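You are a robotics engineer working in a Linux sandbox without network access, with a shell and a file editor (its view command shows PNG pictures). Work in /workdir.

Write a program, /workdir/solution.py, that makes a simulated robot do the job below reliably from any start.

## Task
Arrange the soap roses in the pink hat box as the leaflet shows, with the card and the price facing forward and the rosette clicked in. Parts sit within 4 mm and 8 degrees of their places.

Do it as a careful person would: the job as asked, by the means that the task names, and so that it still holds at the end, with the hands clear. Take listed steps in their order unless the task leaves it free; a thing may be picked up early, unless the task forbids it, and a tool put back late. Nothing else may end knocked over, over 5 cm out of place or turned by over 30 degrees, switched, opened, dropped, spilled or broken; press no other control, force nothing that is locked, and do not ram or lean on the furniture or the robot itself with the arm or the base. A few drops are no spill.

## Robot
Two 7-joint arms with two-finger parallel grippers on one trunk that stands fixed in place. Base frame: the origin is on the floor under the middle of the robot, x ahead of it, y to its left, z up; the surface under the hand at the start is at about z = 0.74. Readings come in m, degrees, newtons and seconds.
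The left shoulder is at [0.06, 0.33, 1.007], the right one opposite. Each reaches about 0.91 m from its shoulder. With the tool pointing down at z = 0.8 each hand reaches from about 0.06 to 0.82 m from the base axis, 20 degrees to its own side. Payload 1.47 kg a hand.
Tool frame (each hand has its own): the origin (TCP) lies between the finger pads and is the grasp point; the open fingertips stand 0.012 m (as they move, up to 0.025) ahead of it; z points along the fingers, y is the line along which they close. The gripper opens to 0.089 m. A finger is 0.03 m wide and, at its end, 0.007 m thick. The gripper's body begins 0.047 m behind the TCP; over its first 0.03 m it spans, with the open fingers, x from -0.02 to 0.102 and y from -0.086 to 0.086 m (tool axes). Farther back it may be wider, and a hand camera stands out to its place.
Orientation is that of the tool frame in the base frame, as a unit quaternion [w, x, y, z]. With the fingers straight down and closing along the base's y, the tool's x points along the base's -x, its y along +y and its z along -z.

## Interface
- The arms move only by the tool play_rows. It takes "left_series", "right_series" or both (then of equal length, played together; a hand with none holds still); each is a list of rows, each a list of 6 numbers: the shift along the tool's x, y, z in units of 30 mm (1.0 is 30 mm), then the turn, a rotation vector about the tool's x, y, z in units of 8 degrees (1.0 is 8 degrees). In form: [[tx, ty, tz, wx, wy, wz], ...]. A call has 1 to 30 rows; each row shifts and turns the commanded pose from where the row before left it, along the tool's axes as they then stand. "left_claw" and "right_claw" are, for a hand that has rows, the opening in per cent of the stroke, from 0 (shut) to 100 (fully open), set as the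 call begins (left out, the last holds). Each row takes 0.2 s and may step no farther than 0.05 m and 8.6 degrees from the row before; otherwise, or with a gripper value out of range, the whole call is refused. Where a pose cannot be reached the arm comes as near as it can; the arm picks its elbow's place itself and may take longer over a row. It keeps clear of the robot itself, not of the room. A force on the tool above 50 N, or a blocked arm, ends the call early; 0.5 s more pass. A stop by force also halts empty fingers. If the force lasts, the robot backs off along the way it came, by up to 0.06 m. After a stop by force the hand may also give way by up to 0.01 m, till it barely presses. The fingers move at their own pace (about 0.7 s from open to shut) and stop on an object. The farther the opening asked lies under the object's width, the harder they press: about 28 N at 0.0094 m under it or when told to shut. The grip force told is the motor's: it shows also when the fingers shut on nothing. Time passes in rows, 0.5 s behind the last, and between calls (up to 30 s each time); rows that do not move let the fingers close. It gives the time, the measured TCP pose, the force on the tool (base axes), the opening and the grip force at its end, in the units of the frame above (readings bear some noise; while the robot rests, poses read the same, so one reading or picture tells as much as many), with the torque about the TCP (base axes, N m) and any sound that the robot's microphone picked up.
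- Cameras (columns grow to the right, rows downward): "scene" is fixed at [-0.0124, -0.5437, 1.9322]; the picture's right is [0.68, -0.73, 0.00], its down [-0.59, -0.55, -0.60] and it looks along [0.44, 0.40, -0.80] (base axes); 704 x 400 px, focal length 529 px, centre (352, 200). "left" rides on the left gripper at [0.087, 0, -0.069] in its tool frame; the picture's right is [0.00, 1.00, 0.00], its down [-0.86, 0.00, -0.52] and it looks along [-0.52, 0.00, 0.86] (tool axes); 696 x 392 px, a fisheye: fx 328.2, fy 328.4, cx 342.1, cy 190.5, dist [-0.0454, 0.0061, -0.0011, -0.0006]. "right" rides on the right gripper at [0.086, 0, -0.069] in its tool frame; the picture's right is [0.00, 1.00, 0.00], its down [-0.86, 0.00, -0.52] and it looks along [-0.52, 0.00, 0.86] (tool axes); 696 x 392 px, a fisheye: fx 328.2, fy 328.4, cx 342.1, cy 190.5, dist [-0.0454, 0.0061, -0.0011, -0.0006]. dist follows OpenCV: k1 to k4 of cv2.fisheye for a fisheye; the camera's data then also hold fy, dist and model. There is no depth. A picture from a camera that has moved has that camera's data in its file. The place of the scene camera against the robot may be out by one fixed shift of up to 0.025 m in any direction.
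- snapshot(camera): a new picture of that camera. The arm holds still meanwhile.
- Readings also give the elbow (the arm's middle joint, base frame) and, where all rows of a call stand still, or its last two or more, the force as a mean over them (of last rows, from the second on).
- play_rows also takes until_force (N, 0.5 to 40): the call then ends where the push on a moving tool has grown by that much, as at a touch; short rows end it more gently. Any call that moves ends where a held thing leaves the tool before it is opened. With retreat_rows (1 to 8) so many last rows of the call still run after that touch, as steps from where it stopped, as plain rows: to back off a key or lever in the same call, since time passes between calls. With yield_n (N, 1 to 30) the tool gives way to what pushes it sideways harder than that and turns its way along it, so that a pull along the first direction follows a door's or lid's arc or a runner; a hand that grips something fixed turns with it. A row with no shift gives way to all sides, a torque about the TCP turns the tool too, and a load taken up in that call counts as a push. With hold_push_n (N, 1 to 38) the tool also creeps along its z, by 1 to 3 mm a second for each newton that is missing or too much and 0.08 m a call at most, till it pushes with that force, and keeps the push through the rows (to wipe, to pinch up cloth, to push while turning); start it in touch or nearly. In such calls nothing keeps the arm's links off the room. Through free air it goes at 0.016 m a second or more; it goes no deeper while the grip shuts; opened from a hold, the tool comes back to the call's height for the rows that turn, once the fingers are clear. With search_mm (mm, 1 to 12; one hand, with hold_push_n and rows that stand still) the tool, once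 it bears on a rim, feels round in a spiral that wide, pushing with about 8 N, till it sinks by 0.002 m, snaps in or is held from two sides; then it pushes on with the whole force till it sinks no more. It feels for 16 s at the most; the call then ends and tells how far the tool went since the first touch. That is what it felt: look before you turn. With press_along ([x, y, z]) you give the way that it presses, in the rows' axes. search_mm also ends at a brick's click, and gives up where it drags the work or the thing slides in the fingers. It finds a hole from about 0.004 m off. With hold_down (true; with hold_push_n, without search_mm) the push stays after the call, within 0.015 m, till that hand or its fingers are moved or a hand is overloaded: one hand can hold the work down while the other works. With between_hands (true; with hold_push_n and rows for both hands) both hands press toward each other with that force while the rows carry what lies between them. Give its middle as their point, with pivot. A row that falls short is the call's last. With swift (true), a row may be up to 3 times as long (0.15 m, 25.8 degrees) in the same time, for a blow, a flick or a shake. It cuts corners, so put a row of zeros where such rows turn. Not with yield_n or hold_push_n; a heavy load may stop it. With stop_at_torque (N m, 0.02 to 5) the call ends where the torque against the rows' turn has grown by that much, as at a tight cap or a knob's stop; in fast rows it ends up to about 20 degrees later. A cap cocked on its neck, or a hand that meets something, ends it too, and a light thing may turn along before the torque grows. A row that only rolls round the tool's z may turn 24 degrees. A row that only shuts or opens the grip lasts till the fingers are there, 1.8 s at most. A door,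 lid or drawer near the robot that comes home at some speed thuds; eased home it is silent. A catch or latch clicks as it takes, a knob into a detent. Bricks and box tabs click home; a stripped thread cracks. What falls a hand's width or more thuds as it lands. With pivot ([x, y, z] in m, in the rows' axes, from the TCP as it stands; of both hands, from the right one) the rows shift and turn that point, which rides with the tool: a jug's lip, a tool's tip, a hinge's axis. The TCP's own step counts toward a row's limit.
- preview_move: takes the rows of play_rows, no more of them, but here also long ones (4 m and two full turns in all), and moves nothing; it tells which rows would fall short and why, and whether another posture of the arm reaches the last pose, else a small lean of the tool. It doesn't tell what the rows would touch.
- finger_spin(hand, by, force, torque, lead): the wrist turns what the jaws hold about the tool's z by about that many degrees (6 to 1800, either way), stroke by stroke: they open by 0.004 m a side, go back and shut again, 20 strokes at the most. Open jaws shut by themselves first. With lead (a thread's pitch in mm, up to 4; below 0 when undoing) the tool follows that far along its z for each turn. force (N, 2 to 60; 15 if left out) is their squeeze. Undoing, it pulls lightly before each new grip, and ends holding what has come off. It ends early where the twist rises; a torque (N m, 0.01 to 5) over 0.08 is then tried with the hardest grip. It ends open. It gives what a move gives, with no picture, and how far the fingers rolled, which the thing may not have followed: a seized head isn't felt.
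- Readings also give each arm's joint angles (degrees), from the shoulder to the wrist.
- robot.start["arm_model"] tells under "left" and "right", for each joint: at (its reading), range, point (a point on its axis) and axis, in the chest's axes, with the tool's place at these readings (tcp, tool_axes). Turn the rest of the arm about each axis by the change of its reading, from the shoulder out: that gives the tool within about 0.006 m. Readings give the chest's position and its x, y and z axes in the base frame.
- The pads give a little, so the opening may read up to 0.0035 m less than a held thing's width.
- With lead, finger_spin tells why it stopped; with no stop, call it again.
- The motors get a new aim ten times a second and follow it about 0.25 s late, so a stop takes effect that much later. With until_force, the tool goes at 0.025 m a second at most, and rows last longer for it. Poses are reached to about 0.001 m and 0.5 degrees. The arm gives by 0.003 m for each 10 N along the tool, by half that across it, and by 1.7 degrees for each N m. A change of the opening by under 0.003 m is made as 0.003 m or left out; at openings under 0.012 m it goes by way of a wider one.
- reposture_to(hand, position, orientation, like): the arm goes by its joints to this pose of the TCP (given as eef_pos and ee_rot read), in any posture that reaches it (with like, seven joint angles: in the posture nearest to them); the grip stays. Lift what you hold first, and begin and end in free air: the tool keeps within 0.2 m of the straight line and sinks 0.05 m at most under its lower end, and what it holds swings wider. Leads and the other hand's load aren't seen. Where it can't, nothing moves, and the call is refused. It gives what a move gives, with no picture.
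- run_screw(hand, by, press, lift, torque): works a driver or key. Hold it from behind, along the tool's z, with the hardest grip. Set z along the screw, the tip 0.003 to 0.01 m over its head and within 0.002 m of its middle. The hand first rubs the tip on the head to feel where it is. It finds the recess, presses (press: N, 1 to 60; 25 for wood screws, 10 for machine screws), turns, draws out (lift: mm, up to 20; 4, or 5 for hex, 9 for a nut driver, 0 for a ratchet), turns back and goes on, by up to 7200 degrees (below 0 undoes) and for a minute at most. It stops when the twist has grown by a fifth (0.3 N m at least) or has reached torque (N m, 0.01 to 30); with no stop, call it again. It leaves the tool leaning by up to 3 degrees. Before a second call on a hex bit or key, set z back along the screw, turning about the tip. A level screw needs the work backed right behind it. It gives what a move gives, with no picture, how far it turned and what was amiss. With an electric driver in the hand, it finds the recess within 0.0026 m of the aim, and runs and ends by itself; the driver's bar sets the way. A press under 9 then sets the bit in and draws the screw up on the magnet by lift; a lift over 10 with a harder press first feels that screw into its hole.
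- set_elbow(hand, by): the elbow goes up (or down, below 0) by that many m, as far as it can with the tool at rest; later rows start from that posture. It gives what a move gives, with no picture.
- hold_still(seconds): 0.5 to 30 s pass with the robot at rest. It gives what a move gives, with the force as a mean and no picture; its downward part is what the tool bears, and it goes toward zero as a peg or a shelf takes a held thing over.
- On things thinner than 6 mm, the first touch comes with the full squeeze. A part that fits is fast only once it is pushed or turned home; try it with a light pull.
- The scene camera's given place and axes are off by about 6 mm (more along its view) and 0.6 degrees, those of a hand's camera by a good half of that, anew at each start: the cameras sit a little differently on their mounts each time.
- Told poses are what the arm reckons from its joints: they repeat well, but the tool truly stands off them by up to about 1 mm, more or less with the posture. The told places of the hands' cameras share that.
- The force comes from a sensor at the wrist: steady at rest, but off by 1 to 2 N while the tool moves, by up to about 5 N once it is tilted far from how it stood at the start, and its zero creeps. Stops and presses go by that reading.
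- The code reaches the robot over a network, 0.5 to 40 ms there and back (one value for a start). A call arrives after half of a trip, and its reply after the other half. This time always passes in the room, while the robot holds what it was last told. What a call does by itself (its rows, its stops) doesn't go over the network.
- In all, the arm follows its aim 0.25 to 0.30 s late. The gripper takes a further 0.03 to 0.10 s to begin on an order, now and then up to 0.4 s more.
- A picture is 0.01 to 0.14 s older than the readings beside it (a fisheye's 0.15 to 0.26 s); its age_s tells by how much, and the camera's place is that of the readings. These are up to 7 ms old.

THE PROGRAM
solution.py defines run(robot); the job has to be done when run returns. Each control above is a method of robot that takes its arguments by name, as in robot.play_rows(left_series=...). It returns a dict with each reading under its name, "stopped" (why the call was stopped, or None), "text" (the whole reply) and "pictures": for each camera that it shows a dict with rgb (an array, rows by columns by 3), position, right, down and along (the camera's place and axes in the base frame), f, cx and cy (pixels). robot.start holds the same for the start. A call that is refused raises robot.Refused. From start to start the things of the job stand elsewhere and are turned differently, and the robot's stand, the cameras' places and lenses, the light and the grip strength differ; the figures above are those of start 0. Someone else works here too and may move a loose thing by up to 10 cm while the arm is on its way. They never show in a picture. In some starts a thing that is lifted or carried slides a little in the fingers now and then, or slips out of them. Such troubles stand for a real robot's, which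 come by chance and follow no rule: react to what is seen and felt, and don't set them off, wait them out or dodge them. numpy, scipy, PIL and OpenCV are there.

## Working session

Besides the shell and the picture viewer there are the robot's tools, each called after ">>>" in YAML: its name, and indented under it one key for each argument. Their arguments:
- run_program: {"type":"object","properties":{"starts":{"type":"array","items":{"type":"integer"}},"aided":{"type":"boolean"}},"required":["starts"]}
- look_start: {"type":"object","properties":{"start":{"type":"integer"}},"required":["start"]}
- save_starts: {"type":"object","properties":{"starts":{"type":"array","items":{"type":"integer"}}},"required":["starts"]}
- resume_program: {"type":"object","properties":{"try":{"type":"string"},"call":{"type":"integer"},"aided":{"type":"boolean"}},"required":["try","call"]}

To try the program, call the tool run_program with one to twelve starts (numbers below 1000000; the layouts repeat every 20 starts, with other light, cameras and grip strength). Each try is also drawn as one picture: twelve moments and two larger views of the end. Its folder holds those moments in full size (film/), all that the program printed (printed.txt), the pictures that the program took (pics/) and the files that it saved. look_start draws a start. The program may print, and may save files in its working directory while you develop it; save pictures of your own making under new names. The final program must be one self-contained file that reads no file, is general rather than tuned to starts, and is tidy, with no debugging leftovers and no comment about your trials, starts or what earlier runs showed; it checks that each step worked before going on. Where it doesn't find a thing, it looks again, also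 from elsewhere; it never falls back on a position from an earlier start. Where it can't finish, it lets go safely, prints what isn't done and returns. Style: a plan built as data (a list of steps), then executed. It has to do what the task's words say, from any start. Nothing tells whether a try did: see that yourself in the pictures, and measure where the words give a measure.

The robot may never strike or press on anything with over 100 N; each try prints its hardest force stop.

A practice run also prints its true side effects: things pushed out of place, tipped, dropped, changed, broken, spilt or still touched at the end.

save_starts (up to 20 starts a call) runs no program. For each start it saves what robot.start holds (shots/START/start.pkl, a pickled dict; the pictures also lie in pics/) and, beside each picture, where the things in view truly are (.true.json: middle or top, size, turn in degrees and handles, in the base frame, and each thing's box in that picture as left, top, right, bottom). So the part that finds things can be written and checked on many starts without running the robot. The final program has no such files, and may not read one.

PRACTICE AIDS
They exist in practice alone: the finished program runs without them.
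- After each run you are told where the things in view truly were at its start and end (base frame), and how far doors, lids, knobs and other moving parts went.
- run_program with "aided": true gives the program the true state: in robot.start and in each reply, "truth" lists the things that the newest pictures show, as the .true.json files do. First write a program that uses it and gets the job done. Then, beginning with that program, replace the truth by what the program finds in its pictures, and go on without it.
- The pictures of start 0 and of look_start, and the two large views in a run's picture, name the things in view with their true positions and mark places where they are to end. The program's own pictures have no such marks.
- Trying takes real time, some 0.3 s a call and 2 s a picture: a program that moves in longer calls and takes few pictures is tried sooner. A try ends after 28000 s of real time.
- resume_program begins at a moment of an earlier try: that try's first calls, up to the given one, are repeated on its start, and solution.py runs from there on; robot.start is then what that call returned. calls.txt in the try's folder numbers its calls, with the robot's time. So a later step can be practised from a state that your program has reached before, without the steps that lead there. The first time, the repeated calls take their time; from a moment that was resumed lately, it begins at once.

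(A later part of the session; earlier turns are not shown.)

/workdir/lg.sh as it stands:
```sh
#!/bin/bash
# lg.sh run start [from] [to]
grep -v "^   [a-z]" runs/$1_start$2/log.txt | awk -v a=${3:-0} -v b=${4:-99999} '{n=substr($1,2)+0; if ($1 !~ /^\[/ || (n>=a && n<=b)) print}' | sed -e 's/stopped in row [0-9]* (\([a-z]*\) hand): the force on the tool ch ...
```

View /workdir/v/a.png

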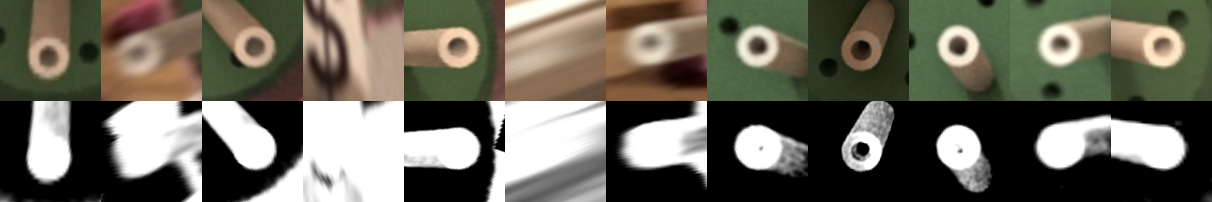

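>>> run_program:
  starts: [44,45,47,48,49,51]
  aided: true

```text
start 44: the program ran to its end; ended at 1327 s after 894 calls; force stops 0; side effects: none; picture: runs/021_start44/film.png
truly, at the start (base frame, m): pink hat box middle [0.581, 0.042, 0.781], turned -86.0 degrees; green foam riser middle [0.393, -0.288, 0.769], turned -125.0 degrees; pink soap rose middle [0.404, -0.097, 0.759], turned -28.0 degrees; cream soap rose middle [0.324, 0.141, 0.759], turned -83.0 degrees; pink soap rose middle [0.644, 0.438, 0.759], turned 170.0 degrees; cream soap rose middle [0.5, 0.342, 0.789], turned -90.0 degrees; pink soap rose middle [0.41, 0.074, 0.759], turned -8.0 degrees; cream soap rose middle [0.555, 0.441, 0.759], turned -179.0 degrees; pink soap rose middle [0.792, 0.319, 0.759], turned 154.0 degrees; cream soap rose middle [0.632, 0.207, 0.789], turned -90.0 degrees; pink soap rose middle [0.632, -0.145, 0.767], turned 125.0 degrees; cream soap rose middle [0.633, 0.342, 0.789], turned -90.0 degrees; red soap rose middle [0.748, 0.429, 0.759], turned -50.0 degrees; red soap rose middle [0.565, 0.341, 0.789], turned -90.0 degrees; red soap rose middle [0.314, 0.24, 0.759], turned 75.0 degrees; red soap rose middle [0.459, 0.445, 0.759], turned -73.0 degrees
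truly, at the end (base frame, m): pink hat box middle [0.583, 0.038, 0.781], turned -84.0 degrees; green foam riser middle [0.59, 0.04, 0.839], turned -85.0 degrees; pink soap rose middle [0.561, 0.11, 0.827], turned 173.0 degrees; cream soap rose middle [0.524, 0.076, 0.827], turned 102.0 degrees; pink soap rose middle [0.515, 0.031, 0.827], turned -6.0 degrees; cream soap rose middle [0.622, -0.035, 0.827], turned -30.0 degrees; pink soap rose middle [0.65, 0.091, 0.827], turned 54.0 degrees; cream soap rose middle [0.533, -0.011, 0.827], turned 90.0 degrees; pink soap rose middle [0.575, -0.04, 0.827], turned 102.0 degrees; cream soap rose middle [0.67, 0.047, 0.827], turned -156.0 degrees; pink soap rose middle [0.658, 0.002, 0.827], turned 6.0 degrees; cream soap rose middle [0.608, 0.116, 0.827], turned -54.0 degrees; red soap rose middle [0.748, 0.429, 0.759], turned -50.0 degrees; red soap rose middle [0.613, 0.063, 0.861], turned -163.0 degrees; red soap rose middle [0.369, 0.183, 0.753], turned 27.0 degrees; red soap rose middle [0.459, 0.445, 0.759], turned -73.0 degrees
684 red rose in inner hole 4: the left hand has no room to put the red rose in
698 red rose in inner hole 1: the box is not in sight
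742 red rose in inner hole 0: no hand can bring it there
780 red rose in inner hole 4: no hand can bring it there
818 red rose in inner hole 1: no hand can bring it there
856 red rose in inner hole 0: no hand can bring it there
894 Traceback (most recent call last):
  File "solution.py", line 1892, in run
    try: _run(Spy(robot))
         ~~~~^^^^^^^^^^^^
  File "solution.py", line 1807, in run
    job.recover(step.place)
    ~~~~~~~~~~~^^^^^^^^^^^^
  File "solution.py", line 1743, in recover
    self.survey()
    ~~~~~~~~~~~^^
  File "solution.py", line 1323, in survey
    self.track_box(nearest_views(pictures, self.box.at, 4))
    ~~~~~~~~~~~~~~^^^^^^^^^^^^^^^^^^^^^^^^^^^^^^^^^^^^^^^^^
  File "solution.py", line 1847, in g
    r=f(s,*a,**k)
  File "solution.py", line 1407, in track_box
    score = sum(vote(pictures, colour, shifts + points).sum(1) for colour, points in marks)
  File "solution.py", line 1407, in <genexpr>
    score = sum(vote(pictures, colour, shifts + points).sum(1) for colour, points in marks)
                ^^^^^^^^^^^^^^^^^^^^^^^^^^^^^^^^^^^^^^^^^^^
AttributeError: 'float' object has no attribute 'sum'

894 end: sim 1327 s, real 1461 s, of it robot 1383 s

start 45: the program ran to its end; ended at 2057 s after 1587 calls; force stops 0; side effects: none; picture: runs/021_start45/film.png
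truly, at the start (base frame, m): pink hat box middle [0.574, -0.02, 0.781], turned -91.0 degrees; green foam riser middle [0.624, -0.232, 0.777], turned 5.0 degrees; pink soap rose middle [0.767, -0.277, 0.759], turned 60.0 degrees; cream soap rose middle [0.352, -0.11, 0.759], turned -72.0 degrees; pink soap rose middle [0.699, 0.224, 0.789], turned -90.0 degrees; cream soap rose middle [0.661, 0.385, 0.759], turned 103.0 degrees; pink soap rose middle [0.771, 0.371, 0.759], turned 113.0 degrees; cream soap rose middle [0.437, 0.285, 0.753], turned 78.0 degrees; pink soap rose middle [0.56, 0.372, 0.759], turned 86.0 degrees; cream soap rose middle [0.391, -0.02, 0.759], turned -146.0 degrees; pink soap rose middle [0.809, -0.404, 0.759], turned -32.0 degrees; cream soap rose middle [0.633, 0.292, 0.789], turned -90.0 degrees; red soap rose middle [0.441, 0.412, 0.759], turned 140.0 degrees; red soap rose middle [0.78, 0.28, 0.759], turned 30.0 degrees; red soap rose middle [0.325, 0.112, 0.759], turned -25.0 degrees; red soap rose middle [0.38, 0.219, 0.759], turned -134.0 degrees
truly, at the end (base frame, m): pink hat box middle [0.573, -0.019, 0.781], turned -90.0 degrees; green foam riser middle [0.58, -0.019, 0.839], turned 53.0 degrees; pink soap rose middle [0.64, -0.066, 0.827], turned 155.0 degrees; cream soap rose middle [0.605, -0.096, 0.827], turned 71.0 degrees; pink soap rose middle [0.641, 0.026, 0.827], turned -87.0 degrees; cream soap rose middle [0.517, 0.029, 0.827], turned 27.0 degrees; pink soap rose middle [0.554, -0.095, 0.827], turned -16.0 degrees; cream soap rose middle [0.437, 0.285, 0.753], turned 78.0 degrees; pink soap rose middle [0.555, 0.053, 0.827], turned 13.0 degrees; cream soap rose middle [0.608, 0.055, 0.827], turned 165.0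 degrees; pink soap rose middle [0.501, -0.021, 0.827], turned -175.0 degrees; cream soap rose middle [0.657, -0.018, 0.827], turned -128.0 degrees; red soap rose middle [0.441, 0.412, 0.759], turned 140.0 degrees; red soap rose middle [0.78, 0.28, 0.759], turned 30.0 degrees; red soap rose middle [0.325, 0.112, 0.759], turned -25.0 degrees; red soap rose middle [0.38, 0.219, 0.759], turned -134.0 degrees
3 look over the bench: the left arm was stopped on its way: stopped (left hand): the arm was blocked; the commanded pose is now the measured one
4 look over the bench: the left arm was stopped on its way: stopped (left hand): the arm was blocked; the commanded pose is now the measured one
5 look over the bench: the left arm was stopped on its way: stopped (left hand): the arm was blocked; the commanded pose is now the measured one
466 cream rose in outer hole 9: the fingers met something at the cream rose
517 cream rose in outer hole 1: the fingers met something at the cream rose
604 cream rose in outer hole 9: the fingers met something at the cream rose
656 cream rose in outer hole 1: the fingers met something at the cream rose
749 cream rose in outer hole 1: the fingers met something at the cream rose
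788 cream rose in outer hole 1: no hand can bring it there
826 red rose in inner hole 3: no hand can bring it there
864 red rose in inner hole 2: it is not in sight
902 red rose in inner hole 4: it is not in sight
940 red rose in inner hole 1: it is not in sight
978 red rose in inner hole 0: it is not in sight
1016 red rose in inner hole 3: it is not in sight
1054 red rose in inner hole 2: it is not in sight
1092 red rose in inner hole 4: it is not in sight
1130 red rose in inner hole 1: it is not in sight
1168 red rose in inner hole 0: it is not in sight
1206 red rose in inner hole 3: it is not in sight
1244 red rose in inner hole 2: it is not in sight
1282 red rose in inner hole 4: it is not in sight
1320 red rose in inner hole 1: it is not in sight
1358 red rose in inner hole 0: it is not in sight
1396 red rose in inner hole 3: it is not in sight
1434 red rose in inner hole 2: it is not in sight
1472 red rose in inner hole 4: it is not in sight
1510 red rose in inner hole 1: it is not in sight
1548 red rose in inner hole 0: it is not in sight
1586 card in the tube: it is not in sight
1587 not done: cream rose in outer hole 1
1587 not done: red rose in inner hole 3
1587 not done: red rose in inner hole 2
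1587 not done: red rose in inner hole 4
1587 not done: red rose in inner hole 1
1587 not done: red rose in inner hole 0
1587 not done: card in the tube
1587 end: sim 2056 s, real 2136 s, of it robot 1961 s

start 47: the program ran to its end; ended at 1235 s after 853 calls; force stops 1, the hardest at 66 N; side effects: none; picture: runs/021_start47/film.png
truly, at the start (base frame, m): pink hat box middle [0.611, 0.045, 0.781], turned -89.0 degrees; green foam riser middle [0.436, -0.13, 0.777], turned -92.0 degrees; pink soap rose middle [0.742, -0.35, 0.759], turned -75.0 degrees; cream soap rose middle [0.494, 0.263, 0.789], turned -90.0 degrees; pink soap rose middle [0.693, 0.263, 0.789], turned -90.0 degrees; cream soap rose middle [0.303, 0.069, 0.759], turned 93.0 degrees; pink soap rose middle [0.302, 0.212, 0.759], turned 150.0 degrees; cream soap rose middle [0.698, 0.472, 0.759], turned 61.0 degrees; pink soap rose middle [0.783, 0.286, 0.759], turned -173.0 degrees; cream soap rose middle [0.627, 0.196, 0.789], turned -90.0 degrees; pink soap rose middle [0.496, -0.368, 0.759], turned 43.0 degrees; cream soap rose middle [0.576, 0.421, 0.759], turned -148.0 degrees; red soap rose middle [0.561, 0.264, 0.789], turned -90.0 degrees; red soap rose middle [0.479, 0.408, 0.759], turned 93.0 degrees; red soap rose middle [0.428, 0.065, 0.759], turned 36.0 degrees; red soap rose middle [0.756, 0.375, 0.759], turned 147.0 degrees
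truly, at the end (base frame, m): pink hat box middle [0.611, 0.049, 0.781], turned -89.0 degrees; green foam riser middle [0.617, 0.049, 0.839], turned -85.0 degrees; pink soap rose middle [0.595, -0.026, 0.827], turned 150.0 degrees; cream soap rose middle [0.643, 0.124, 0.827], turned -106.0 degrees; pink soap rose middle [0.681, 0.098, 0.827], turned -114.0 degrees; cream soap rose middle [0.644, -0.022, 0.827], turned -30.0 degrees; pink soap rose middle [0.593, 0.125, 0.827], turned 77.0 degrees; cream soap rose middle [0.556, 0.005, 0.827], turned 75.0 degrees; pink soap rose middle [0.682, 0.007, 0.827], turned 102.0 degrees; cream soap rose middle [0.697, 0.052, 0.827], turned -77.0 degrees; pink soap rose middle [0.539, 0.05, 0.827], turned 169.0 degrees; cream soap rose middle [0.556, 0.095, 0.827], turned -29.0 degrees; red soap rose middle [0.647, 0.077, 0.861], turned -71.0 degrees; red soap rose middle [0.479, 0.408, 0.759], turned 93.0 degrees; red soap rose middle [0.356, 0.174, 0.756], turned -163.0 degrees; red soap rose middle [0.756, 0.375, 0.759], turned 147.0 degrees
613 red rose in inner hole 2: the right arm was stopped on its way: stopped (right hand): the force on the tool passed its limit at 66 N (the readings are from after the stop); the commanded pose is now the measured one
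628 red rose in inner hole 4: the left hand has no room to put the red rose in
719 red rose in inner hole 1: the box is not in sight
732 red rose in inner hole 0: the box is not in sight
777 red rose in inner hole 2: no hand can bring it there
815 red rose in inner hole 4: no hand can bring it there
853 Traceback (most recent call last):
  File "solution.py", line 1892, in run
    try: _run(Spy(robot))
         ~~~~^^^^^^^^^^^^
  File "solution.py", line 1807, in run
    job.recover(step.place)
    ~~~~~~~~~~~^^^^^^^^^^^^
  File "solution.py", line 1743, in recover
    self.survey()
    ~~~~~~~~~~~^^
  File "solution.py", line 1323, in survey
    self.track_box(nearest_views(pictures, self.box.at, 4))
    ~~~~~~~~~~~~~~^^^^^^^^^^^^^^^^^^^^^^^^^^^^^^^^^^^^^^^^^
  File "solution.py", line 1847, in g
    r=f(s,*a,**k)
  File "solution.py", line 1407, in track_box
    score = sum(vote(pictures, colour, shifts + points).sum(1) for colour, points in marks)
  File "solution.py", line 1407, in <genexpr>
    score = sum(vote(pictures, colour, shifts + points).sum(1) for colour, points in marks)
                ^^^^^^^^^^^^^^^^^^^^^^^^^^^^^^^^^^^^^^^^^^^
AttributeError: 'float' object has no attribute 'sum'

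853 end: sim 1235 s, real 1277 s, of it robot 1202 s

start 48: the program ran to its end; ended at 2087 s after 1612 calls; force stops 0; side effects: none; picture: runs/021_start48/film.png
truly, at the start (base frame, m): pink hat box middle [0.602, 0.047, 0.781], turned -97.0 degrees; green foam riser middle [0.567, -0.157, 0.777], turned -90.0 degrees; pink soap rose middle [0.535, -0.371, 0.759], turned 57.0 degrees; cream soap rose middle [0.797, 0.372, 0.759], turned 104.0 degrees; pink soap rose middle [0.384, 0.391, 0.759], turned 124.0 degrees; cream soap rose middle [0.5, 0.342, 0.789], turned -90.0 degrees; pink soap rose middle [0.412, -0.075, 0.759], turned -12.0 degrees; cream soap rose middle [0.532, 0.47, 0.759], turned -20.0 degrees; pink soap rose middle [0.652, 0.426, 0.759], turned -101.0 degrees; cream soap rose middle [0.632, 0.207, 0.789], turned -90.0 degrees; pink soap rose middle [0.315, -0.091, 0.759], turned -7.0 degrees; cream soap rose middle [0.804, 0.274, 0.759], turned -54.0 degrees; red soap rose middle [0.566, 0.275, 0.789], turned -90.0 degrees; red soap rose middle [0.565, 0.341, 0.789], turned -90.0 degrees; red soap rose middle [0.338, 0.228, 0.759], turned -97.0 degrees; red soap rose middle [0.701, 0.208, 0.789], turned -90.0 degrees
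truly, at the end (base frame, m): pink hat box middle [0.598, 0.048, 0.781], turned -95.0 degrees; green foam riser middle [0.604, 0.047, 0.839], turned -24.0 degrees; pink soap rose middle [0.542, -0.189, 0.789], turned 111.0 degrees; cream soap rose middle [0.545, 0.101, 0.827], turned 99.0 degrees; pink soap rose middle [0.573, -0.027, 0.827], turned 69.0 degrees; cream soap rose middle [0.636, 0.117, 0.827], turned -90.0 degrees; pink soap rose middle [0.674, 0.087, 0.827], turned -139.0 degrees; cream soap rose middle [0.537, 0.01, 0.827], turned 69.0 degrees; pink soap rose middle [0.586, 0.126, 0.827], turned 81.0 degrees; cream soap rose middle [0.685, 0.04, 0.827], turned -123.0 degrees; pink soap rose middle [0.661, -0.003, 0.827], turned 127.0 degrees; cream soap rose middle [0.623, -0.031, 0.827], turned -35.0 degrees; red soap rose middle [0.566, 0.275, 0.789], turned -90.0 degrees; red soap rose middle [0.564, 0.341, 0.789], turned -90.0 degrees; red soap rose middle [0.338, 0.228, 0.759], turned -97.0 degrees; red soap rose middle [0.359, 0.122, 0.753], turned -8.0 degrees
543 pink rose in outer hole 0: the pink rose slipped out of the fingers
593 pink rose in outer hole 0: the fingers met something at the pink rose
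639 pink rose in outer hole 0: the pink rose is not where it was expected
685 pink rose in outer hole 0: the pink rose is not where it was expected
757 red rose in inner hole 3: the box is not in sight
769 red rose in inner hole 2: the box is not in sight
813 red rose in inner hole 4: it is not in sight
851 red rose in inner hole 1: it is not in sight
889 red rose in inner hole 0: it is not in sight
927 red rose in inner hole 3: it is not in sight
965 red rose in inner hole 2: it is not in sight
1003 red rose in inner hole 4: it is not in sight
1041 red rose in inner hole 1: it is not in sight
1079 red rose in inner hole 0: it is not in sight
1117 red rose in inner hole 3: it is not in sight
1155 red rose in inner hole 2: it is not in sight
1193 red rose in inner hole 4: it is not in sight
1231 red rose in inner hole 1: it is not in sight
1269 red rose in inner hole 0: it is not in sight
1307 red rose in inner hole 3: it is not in sight
1345 red rose in inner hole 2: it is not in sight
1383 red rose in inner hole 4: it is not in sight
1421 red rose in inner hole 1: it is not in sight
1459 red rose in inner hole 0: it is not in sight
1497 card in the tube: it is not in sight
1535 card in the tube: it is not in sight
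1573 card in the tube: it is not in sight
1611 card in the tube: it is not in sight
1612 not done: pink rose in outer hole 0
1612 not done: red rose in inner hole 3
1612 not done: red rose in inner hole 2
1612 not done: red rose in inner hole 4
1612 not done: red rose in inner hole 1
1612 not done: red rose in inner hole 0
1612 not done: card in the tube
1612 end: sim 2087 s, real 2092 s, of it robot 1963 s

start 49: the program ran to its end; ended at 1215 s after 815 calls; force stops 0; side effects: none; picture: runs/021_start49/film.png
truly, at the start (base frame, m): pink hat box middle [0.593, -0.02, 0.781], turned -85.0 degrees; green foam riser middle [0.449, -0.206, 0.776], turned -76.0 degrees; pink soap rose middle [0.522, -0.428, 0.759], turned 126.0 degrees; cream soap rose middle [0.5, 0.225, 0.789], turned -90.0 degrees; pink soap rose middle [0.783, 0.375, 0.759], turned 73.0 degrees; cream soap rose middle [0.439, 0.357, 0.753], turned 94.0 degrees; pink soap rose middle [0.377, -0.012, 0.759], turned -143.0 degrees; cream soap rose middle [0.556, 0.393, 0.756], turned 58.0 degrees; pink soap rose middle [0.802, 0.212, 0.759], turned 37.0 degrees; cream soap rose middle [0.632, 0.156, 0.789], turned -90.0 degrees; pink soap rose middle [0.826, -0.372, 0.759], turned -113.0 degrees; cream soap rose middle [0.686, 0.384, 0.759], turned -8.0 degrees; red soap rose middle [0.39, 0.079, 0.759], turned 133.0 degrees; red soap rose middle [0.397, 0.246, 0.759], turned 18.0 degrees; red soap rose middle [0.412, -0.106, 0.759], turned 90.0 degrees; red soap rose middle [0.701, 0.157, 0.789], turned -90.0 degrees
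truly, at the end (base frame, m): pink hat box middle [0.591, -0.019, 0.781], turned -85.0 degrees; green foam riser middle [0.598, -0.018, 0.839], turned -12.0 degrees; pink soap rose middle [0.566, 0.051, 0.827], turned -162.0 degrees; cream soap rose middle [0.617, 0.06, 0.827], turned -111.0 degrees; pink soap rose middle [0.523, -0.024, 0.827], turned 81.0 degrees; cream soap rose middle [0.529, 0.024, 0.827], turned -11.0 degrees; pink soap rose middle [0.655, 0.035, 0.827], turned 66.0 degrees; cream soap rose middle [0.537, -0.071, 0.827], turned 129.0 degrees; pink soap rose middle [0.666, -0.061, 0.827], turned 46.0 degrees; cream soap rose middle [0.678, -0.012, 0.827], turned -146.0 degrees; pink soap rose middle [0.578, -0.092, 0.827], turned 158.0 degrees; cream soap rose middle [0.63, -0.092, 0.827], turned -6.0 degrees; red soap rose middle [0.332, -0.192, 0.753], turned 174.0 degrees; red soap rose middle [0.397, 0.246, 0.759], turned 18.0 degrees; red soap rose middle [0.633, -0.04, 0.861], turned 83.0 degrees; red soap rose middle [0.629, 0.008, 0.861], turned -114.0 degrees
681 red rose in inner hole 4: the box is not in sight
694 red rose in inner hole 1: the box is not in sight
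739 red rose in inner hole 0: no hand can bring it there
777 red rose in inner hole 4: no hand can bring it there
815 Traceback (most recent call last):
  File "solution.py", line 1892, in run
    try: _run(Spy(robot))
         ~~~~^^^^^^^^^^^^
  File "solution.py", line 1807, in run
    job.recover(step.place)
    ~~~~~~~~~~~^^^^^^^^^^^^
  File "solution.py", line 1743, in recover
    self.survey()
    ~~~~~~~~~~~^^
  File "solution.py", line 1323, in survey
    self.track_box(nearest_views(pictures, self.box.at, 4))
    ~~~~~~~~~~~~~~^^^^^^^^^^^^^^^^^^^^^^^^^^^^^^^^^^^^^^^^^
  File "solution.py", line 1847, in g
    r=f(s,*a,**k)
  File "solution.py", line 1407, in track_box
    score = sum(vote(pictures, colour, shifts + points).sum(1) for colour, points in marks)
  File "solution.py", line 1407, in <genexpr>
    score = sum(vote(pictures, colour, shifts + points).sum(1) for colour, points in marks)
                ^^^^^^^^^^^^^^^^^^^^^^^^^^^^^^^^^^^^^^^^^^^
AttributeError: 'float' object has no attribute 'sum'

815 end: sim 1215 s, real 1251 s, of it robot 1174 s

start 51: the program ran to its end; ended at 1276 s after 897 calls; force stops 0; side effects: none; picture: runs/021_start51/film.png
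truly, at the start (base frame, m): pink hat box middle [0.622, 0.045, 0.781], turned -93.0 degrees; green foam riser middle [0.416, 0.033, 0.769], turned 97.0 degrees; pink soap rose middle [0.529, -0.146, 0.767], turned -148.0 degrees; cream soap rose middle [0.318, 0.153, 0.759], turned 134.0 degrees; pink soap rose middle [0.8, 0.307, 0.759], turned -134.0 degrees; cream soap rose middle [0.68, 0.446, 0.759], turned -148.0 degrees; pink soap rose middle [0.395, -0.125, 0.759], turned 79.0 degrees; cream soap rose middle [0.398, 0.297, 0.759], turned 98.0 degrees; pink soap rose middle [0.701, 0.342, 0.789], turned -90.0 degrees; cream soap rose middle [0.632, 0.206, 0.789], turned -90.0 degrees; pink soap rose middle [0.664, -0.369, 0.759], turned -146.0 degrees; cream soap rose middle [0.406, 0.164, 0.759], turned -177.0 degrees; red soap rose middle [0.567, 0.275, 0.789], turned -90.0 degrees; red soap rose middle [0.455, 0.412, 0.759], turned -103.0 degrees; red soap rose middle [0.556, 0.421, 0.759], turned -156.0 degrees; red soap rose middle [0.701, 0.207, 0.789], turned -90.0 degrees
truly, at the end (base frame, m): pink hat box middle [0.615, 0.041, 0.781], turned -89.0 degrees; green foam riser middle [0.622, 0.041, 0.839], turned 127.0 degrees; pink soap rose middle [0.687, -0.005, 0.827], turned 97.0 degrees; cream soap rose middle [0.645, -0.03, 0.827], turned 34.0 degrees; pink soap rose middle [0.598, -0.031, 0.827], turned 46.0 degrees; cream soap rose middle [0.562, -0.006, 0.827], turned 30.0 degrees; pink soap rose middle [0.595, 0.117, 0.827], turned 76.0 degrees; cream soap rose middle [0.557, 0.089, 0.827], turned 76.0 degrees; pink soap rose middle [0.683, 0.09, 0.827], turned -107.0 degrees; cream soap rose middle [0.699, 0.04, 0.827], turned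 -71.0 degrees; pink soap rose middle [0.551, 0.052, 0.823], turned 167.0 degrees; cream soap rose middle [0.644, 0.118, 0.827], turned -180.0 degrees; red soap rose middle [0.571, 0.27, 0.789], turned -92.0 degrees; red soap rose middle [0.455, 0.412, 0.759], turned -103.0 degrees; red soap rose middle [0.556, 0.421, 0.759], turned -156.0 degrees; red soap rose middle [0.702, 0.198, 0.789], turned -92.0 degrees
598 pink rose in outer hole 0: the fingers missed the pink rose
692 pink rose in outer hole 0: the pink rose is not in its place
744 pink rose in outer hole 0: the fingers missed the pink rose
783 pink rose in outer hole 0: no hand can bring it there
821 red rose in inner hole 3: no hand can bring it there
859 red rose in inner hole 2: no hand can bring it there
897 Traceback (most recent call last):
  File "solution.py", line 1892, in run
    try: _run(Spy(robot))
         ~~~~^^^^^^^^^^^^
  File "solution.py", line 1807, in run
    job.recover(step.place)
    ~~~~~~~~~~~^^^^^^^^^^^^
  File "solution.py", line 1743, in recover
    self.survey()
    ~~~~~~~~~~~^^
  File "solution.py", line 1323, in survey
    self.track_box(nearest_views(pictures, self.box.at, 4))
    ~~~~~~~~~~~~~~^^^^^^^^^^^^^^^^^^^^^^^^^^^^^^^^^^^^^^^^^
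  File "solution.py", line 1847, in g
    r=f(s,*a,**k)
  File "solution.py", line 1407, in track_box
    score = sum(vote(pictures, colour, shifts + points).sum(1) for colour, points in marks)
  File "solution.py", line 1407, in <genexpr>
    score = sum(vote(pictures, colour, shifts + points).sum(1) for colour, points in marks)
                ^^^^^^^^^^^^^^^^^^^^^^^^^^^^^^^^^^^^^^^^^^^
AttributeError: 'float' object has no attribute 'sum'

897 end: sim 1276 s, real 1368 s, of it robot 1286 s
```

```bash
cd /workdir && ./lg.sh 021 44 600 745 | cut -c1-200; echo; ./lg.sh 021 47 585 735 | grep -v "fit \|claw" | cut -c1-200
```

```text
[600 939s 974r] fit fit_0600_49.jpg red at [ 0.542 -0.1494 0.7664] moved [-0.6 1.2 2.4] [-2.8 -0.7 -0. ] match [[0.81, 0.8], [0.94, 0.94]] true-est pink soap rose [ 34. 109.4 60.6]
[603 944s 978r] claw right 0.0 0.0047
[609 953s 988r] fit fit_0609_50.jpg red at [ 0.3915 -0.08 0.9404] moved [ 0.8 -1. 0.1] [-0.4 -0.2 -0.1] match [[0.94]] true-est cream soap rose [ 142.5 68. -113.4]
[615 964s 999r] claw left 0.033 0.0397
[627 985s 1021r] box (6, 0) [-0. 0.4 -0.2] -0.12
[627 985s 1021r] box (2, 1) [ 1.7 0.8 -0.2] -0.67
[627 985s 1021r] fit fit_0627_51.jpg stem at [0.6243 0.0177 0.9658] moved [ -0.2 -0.2 -10.2] [ 1.1 0.9 -0. ] match [[0.79]] true-est red soap rose [ -10.3 46.3 -103.8]
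[629 993s 1035r] stop: play_rows touch None [1.1, -0.6, 2.2] [0.6, -0.7, 0.3]
[629 993s 1035r] slide left 5.0 to [0.6246 0.017 0.8968] short 6.5 ang 17.5
[631 998s 1049r] stop: play_rows touch None [1.0, -0.3, 0.3] [0.7, -0.8, 0.3]
[631 998s 1049r] slide left 5.0 to [0.627 0.017 0.8968] short 5.7 ang 17.5
[633 1003s 1069r] slide left 5.0 to [0.6222 0.017 0.8968] short 4.6 ang 17.5
[635 1005s 1078r] slide left None to [0.6222 0.017 0.9568] short 5.8 ang 17.5
[637 1006s 1080r] box (3, 0) [-1.8 -1.3 0.3] -3.82
[637 1006s 1080r] fit fit_0637_52.jpg red at [0.6218 0.015 0.8442] moved [ 0.4 0. -0.1] [-0. 0. 0.] match [[0.68]] true-est green foam riser [-32.8 24. -5.2]
[637 1006s 1082r] PLAN rose red [ 0.0119 -0.0366] (([0.3149, 0.2386, 0.759 ]), 'lying', 'right', 'stem', 0.024, (1.8))
[646 1022s 1094r] fit fit_0646_53.jpg red at [0.3148 0.2384 0.7594] moved [ 0.4 -0.3 0.1] [0.7 0.2 0. ] match [[0.87, 0.9], [0.94, 0.92]] true-est red soap rose [-0.8 1.6 -0.4]
[649 1027s 1097r] claw right 0.0 0.0047
[654 1036s 1109r] fit fit_0654_54.jpg red at [ 0.39 -0.0821 0.9389] moved [0.2 0. 2. ] [ 0.2 -0. 0. ] match [[0.91]] true-est red soap rose [-0. 0.1 0.1]
[658 1044s 1116r] claw left 0.033 0.0397
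[669 1061s 1135r] box (2, 1) [ 1.1 4.7 -0.1] -1.76
[669 1061s 1135r] box (0, 5) [0. 0. 0.] 0.00
[669 1061s 1135r] fit fit_0669_55.jpg stem at [0.5742 0.0733 0.9276] moved [-0.5 -0.2 0.2] [ 0.4 -0.8 0. ] match [[0.76]] true-est red soap rose [-0.2 -0.3 0.4]
[670 1065s 1142r] stop: play_rows touch None [1.0, -0.2, 0.2] [0.2, -0.4, 0.4]
[670 1065s 1142r] slide left 4 to [0.5737 0.0839 0.8695] short 38.9 ang 34.9
[671 1066s 1147r] stop: play_rows touch None [1.1, -0.5, 0.9] [0.2, -0.6, 0.4]
[671 1066s 1147r] slide left 5.0 to [0.5737 0.0839 0.8515] short 57.1 ang 34.9
[672 1068s 1152r] stop: play_rows touch None [0.8, -0.1, 0.9] [0.3, -0.3, 0.4]
[672 1068s 1152r] slide left 4 to [0.5761 0.0839 0.8695] short 38.4 ang 34.9
[673 1069s 1157r] stop: play_rows touch None [1.6, -0.7, 0.3] [0.2, -0.2, 0.4]
[673 1069s 1157r] slide left 5.0 to [0.5761 0.0839 0.8515] short 55.6 ang 34.9
[674 1070s 1162r] stop: play_rows touch None [1.1, -0.2, 0.5] [0.2, -0.3, 0.4]
[674 1070s 1162r] slide left 4 to [0.5713 0.0839 0.8695] short 35.5 ang 34.9
[675 1072s 1169r] stop: play_rows touch None [1.3, -0.3, 0.9] [0.1, -0.3, 0.5]
[675 1072s 1169r] slide left 5.0 to [0.5713 0.0839 0.8515] short 50.5 ang 34.9
[676 1073s 1173r] stop: play_rows touch None [1.5, -0.5, 0.0] [0.3, -0.4, 0.6]
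[676 1073s 1173r] slide left 4 to [0.5749 0.086 0.8695] short 32.3 ang 34.9
[677 1074s 1180r] stop: play_rows touch None [1.5, -0.6, 0.7] [0.4, -0.5, 0.6]
[677 1074s 1180r] slide left 5.0 to [0.5749 0.086 0.8515] short 48.1 ang 34.9
[678 1076s 1185r] stop: play_rows touch None [1.0, -0.1, 0.1] [0.3, -0.6, 0.5]
[678 1076s 1185r] slide left 4 to [0.5725 0.0818 0.8695] short 28.0 ang 34.9
[679 1078s 1195r] stop: play_rows touch None [1.7, -0.8, 0.1] [0.2, -0.5, 0.5]
[679 1078s 1195r] slide left 5.0 to [0.5725 0.0818 0.8515] short 38.1 ang 34.9
[680 1079s 1199r] stop: play_rows touch None [1.2, -0.1, 0.3] [0.3, -0.5, 0.6]
[680 1079s 1199r] slide left 4 to [0.5725 0.086 0.8695] short 20.6 ang 34.9
[681 1081s 1205r] stop: play_rows touch None [1.0, -0.1, 0.1] [0.3, -0.5, 0.6]
[681 1081s 1205r] slide left 5.0 to [0.5725 0.086 0.8515] short 38.4 ang 34.9
[682 1082s 1210r] stop: play_rows touch None [1.2, -0.5, -0.3] [0.3, -0.6, 0.5]
[682 1082s 1210r] slide left 4 to [0.5749 0.0818 0.8695] short 18.9 ang 34.9
[683 1083s 1217r] stop: play_rows touch None [0.8, -0.6, 1.6] [0.3, -0.5, 0.5]
[683 1083s 1217r] slide left 5.0 to [0.5749 0.0818 0.8515] short 36.6 ang 34.9
[684 1084s 1221r] !! red rose in inner hole 4: the left hand has no room to put the red rose in
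[691 1093s 1231r] box (0, 7) [0. 0. 0.] 0.00
[691 1093s 1231r] TRACK False [0.5977 0.0328 0.8132] -170.6
[698 1101s 1241r] box (0, 6) [0. 0. 0.] 0.00
[698 1101s 1241r] TRACK False [0.5577 0.0088 0.8132] -159.9
[698 1101s 1241r] !! red rose in inner hole 1: the box is not in sight
[698 1101s 1241r] SETDOWN left red rose
[742 1154s 1292r] box (0, 6) [0. 0. 0.] 0.00
[742 1154s 1292r] TRACK False [0.4897 0.0608 0.8132] -149.4
[742 1154s 1293r] STOCK 
[742 1154s 1293r] PLAN rose red [0.0385 0. ] None
[742 1154s 1293r] !! red rose in inner hole 0: no hand can bring it there
 File "solution.py", line 1892, in run
 try: _run(Spy(robot))
 ~~~~^^^^^^^^^^^^
 File "solution.py", line 1807, in run
 job.recover(step.place)
 ~~~~~~~~~~~^^^^^^^^^^^^
 File "solution.py", line 1743, in recover
 self.survey()
 ~~~~~~~~~~~^^
 File "solution.py", line 1323, in survey
 self.track_box(nearest_views(pictures, self.box.at, 4))
 ~~~~~~~~~~~~~~^^^^^^^^^^^^^^^^^^^^^^^^^^^^^^^^^^^^^^^^^
 File "solution.py", line 1847, in g
 r=f(s,*a,**k)
 File "solution.py", line 1407, in track_box
 score = sum(vote(pictures, colour, shifts + points).sum(1) for colour, points in marks)
 File "solution.py", line 1407, in <genexpr>
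 score = sum(vote(pictures, colour, shifts + points).sum(1) for colour, points in marks)
 ^^^^^^^^^^^^^^^^^^^^^^^^^^^^^^^^^^^^^^^^^^^
AttributeError: 'float' object has no attribute 'sum'


[586 886s 904r] box (4, 0) [-0.2 0.1 0.2] 3.28
[586 886s 906r] PLAN rose red [-0.0311 0.0226] (([0.4301, 0.0662, 0.759 ]), 'lying', 'right', 'stem', 0.024, (1.5))
[613 936s 955r] stop: reposture_to stopped (right hand): the force on the tool passed its limit at 66 N (the readings are from after the stop); the commanded pose is now the measured one None [0.2, -0
[613 936s 955r] !! red rose in inner hole 2: the right arm was stopped on its way: stopped (right hand): the force on the tool passed its limit at 66 N (the readings are from after the stop); the comm
[620 945s 972r] box (8, 1) [-5.6 -6.8 -1.7] -0.70
[620 945s 972r] TRACK True [0.6165 0.0495 0.8121] -175.5
[621 948s 975r] REFUSED reposture_to it found no way there; nothing moved {'hand': 'left', 'position': [0.593, 0.087, 0.998], 'orientation': [0.025, 0.993, 0.044, 0.11], 'like': [25.618, 11.996, -0.0,
[623 950s 977r] REFUSED reposture_to it found no way there; nothing moved {'hand': 'left', 'position': [0.602, 0.089, 0.999], 'orientation': [-0.063, -0.039, 0.997, -0.032], 'like': [21.396, 29.105, 0
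[624 950s 977r] REFUSED reposture_to it found no way there; nothing moved {'hand': 'left', 'position': [0.595, 0.091, 0.998], 'orientation': [0.053, 0.879, -0.46, 0.111], 'like': [21.596, 12.153, 0.0,
[625 950s 977r] REFUSED reposture_to it found no way there; nothing moved {'hand': 'left', 'position': [0.54, 0.116, 1.078], 'orientation': [0.053, 0.879, -0.46, 0.111], 'like': [21.273, -0.901, -0.25
[627 952s 979r] REFUSED reposture_to it found no way there; nothing moved {'hand': 'left', 'position': [0.595, 0.091, 0.998], 'orientation': [0.053, 0.879, -0.46, 0.111], 'like': [21.596, 12.153, 0.0,
[628 952s 979r] !! red rose in inner hole 4: the left hand has no room to put the red rose in
[628 952s 979r] SETDOWN left red rose
[673 1004s 1039r] box (2, 7) [-3.2 -4.1 5.2] 5.73
[673 1004s 1039r] TRACK False [0.6205 0.0535 0.8121] -175.7
[673 1004s 1040r] STOCK 
[673 1004s 1042r] PLAN rose red [0.0119 0.0366] (([0.3855, 0.1118, 0.767 ]), 'lying', 'right', 'stem', 0.024, (1.4))
[706 1062s 1103r] box (2, 3) [-3.1 -3.9 -0.6] -0.88
[713 1072s 1115r] box (0, 10) [0. 0. 0.] 0.00
[713 1072s 1115r] TRACK False [0.6125 0.0535 0.8121] -176.4
[719 1079s 1122r] box (0, 11) [0. 0. 0.] 0.00
[719 1079s 1122r] TRACK False [0.6125 0.0575 0.8121] -178.1
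[719 1079s 1122r] !! red rose in inner hole 1: the box is not in sight
[726 1087s 1131r] box (0, 9) [0. 0. 0.] 0.00
[726 1087s 1131r] TRACK False [0.6685 0.0655 0.8121] 179.6
[732 1094s 1139r] box (0, 0) [0. 0. 0.] 0.00
[732 1094s 1139r] TRACK False [0.7605 0.1815 0.8121] 178.6
[732 1094s 1139r] !! red rose in inner hole 0: the box is not in sight
[732 1094s 1139r] SETDOWN left red rose
 File "solution.py", line 1892, in run
 try: _run(Spy(robot))
 ~~~~^^^^^^^^^^^^
 File "solution.py", line 1807, in run
 job.recover(step.place)
 ~~~~~~~~~~~^^^^^^^^^^^^
 File "solution.py", line 1743, in recover
 self.survey()
 ~~~~~~~~~~~^^
 File "solution.py", line 1323, in survey
 self.track_box(nearest_views(pictures, self.box.at, 4))
 ~~~~~~~~~~~~~~^^^^^^^^^^^^^^^^^^^^^^^^^^^^^^^^^^^^^^^^^
 File "solution.py", line 1847, in g
 r=f(s,*a,**k)
 File "solution.py", line 1407, in track_box
 score = sum(vote(pictures, colour, shifts + points).sum(1) for colour, points in marks)
 File "solution.py", line 1407, in <genexpr>
 score = sum(vote(pictures, colour, shifts + points).sum(1) for colour, points in marks)
 ^^^^^^^^^^^^^^^^^^^^^^^^^^^^^^^^^^^^^^^^^^^
AttributeError: 'float' object has no attribute 'sum'
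```

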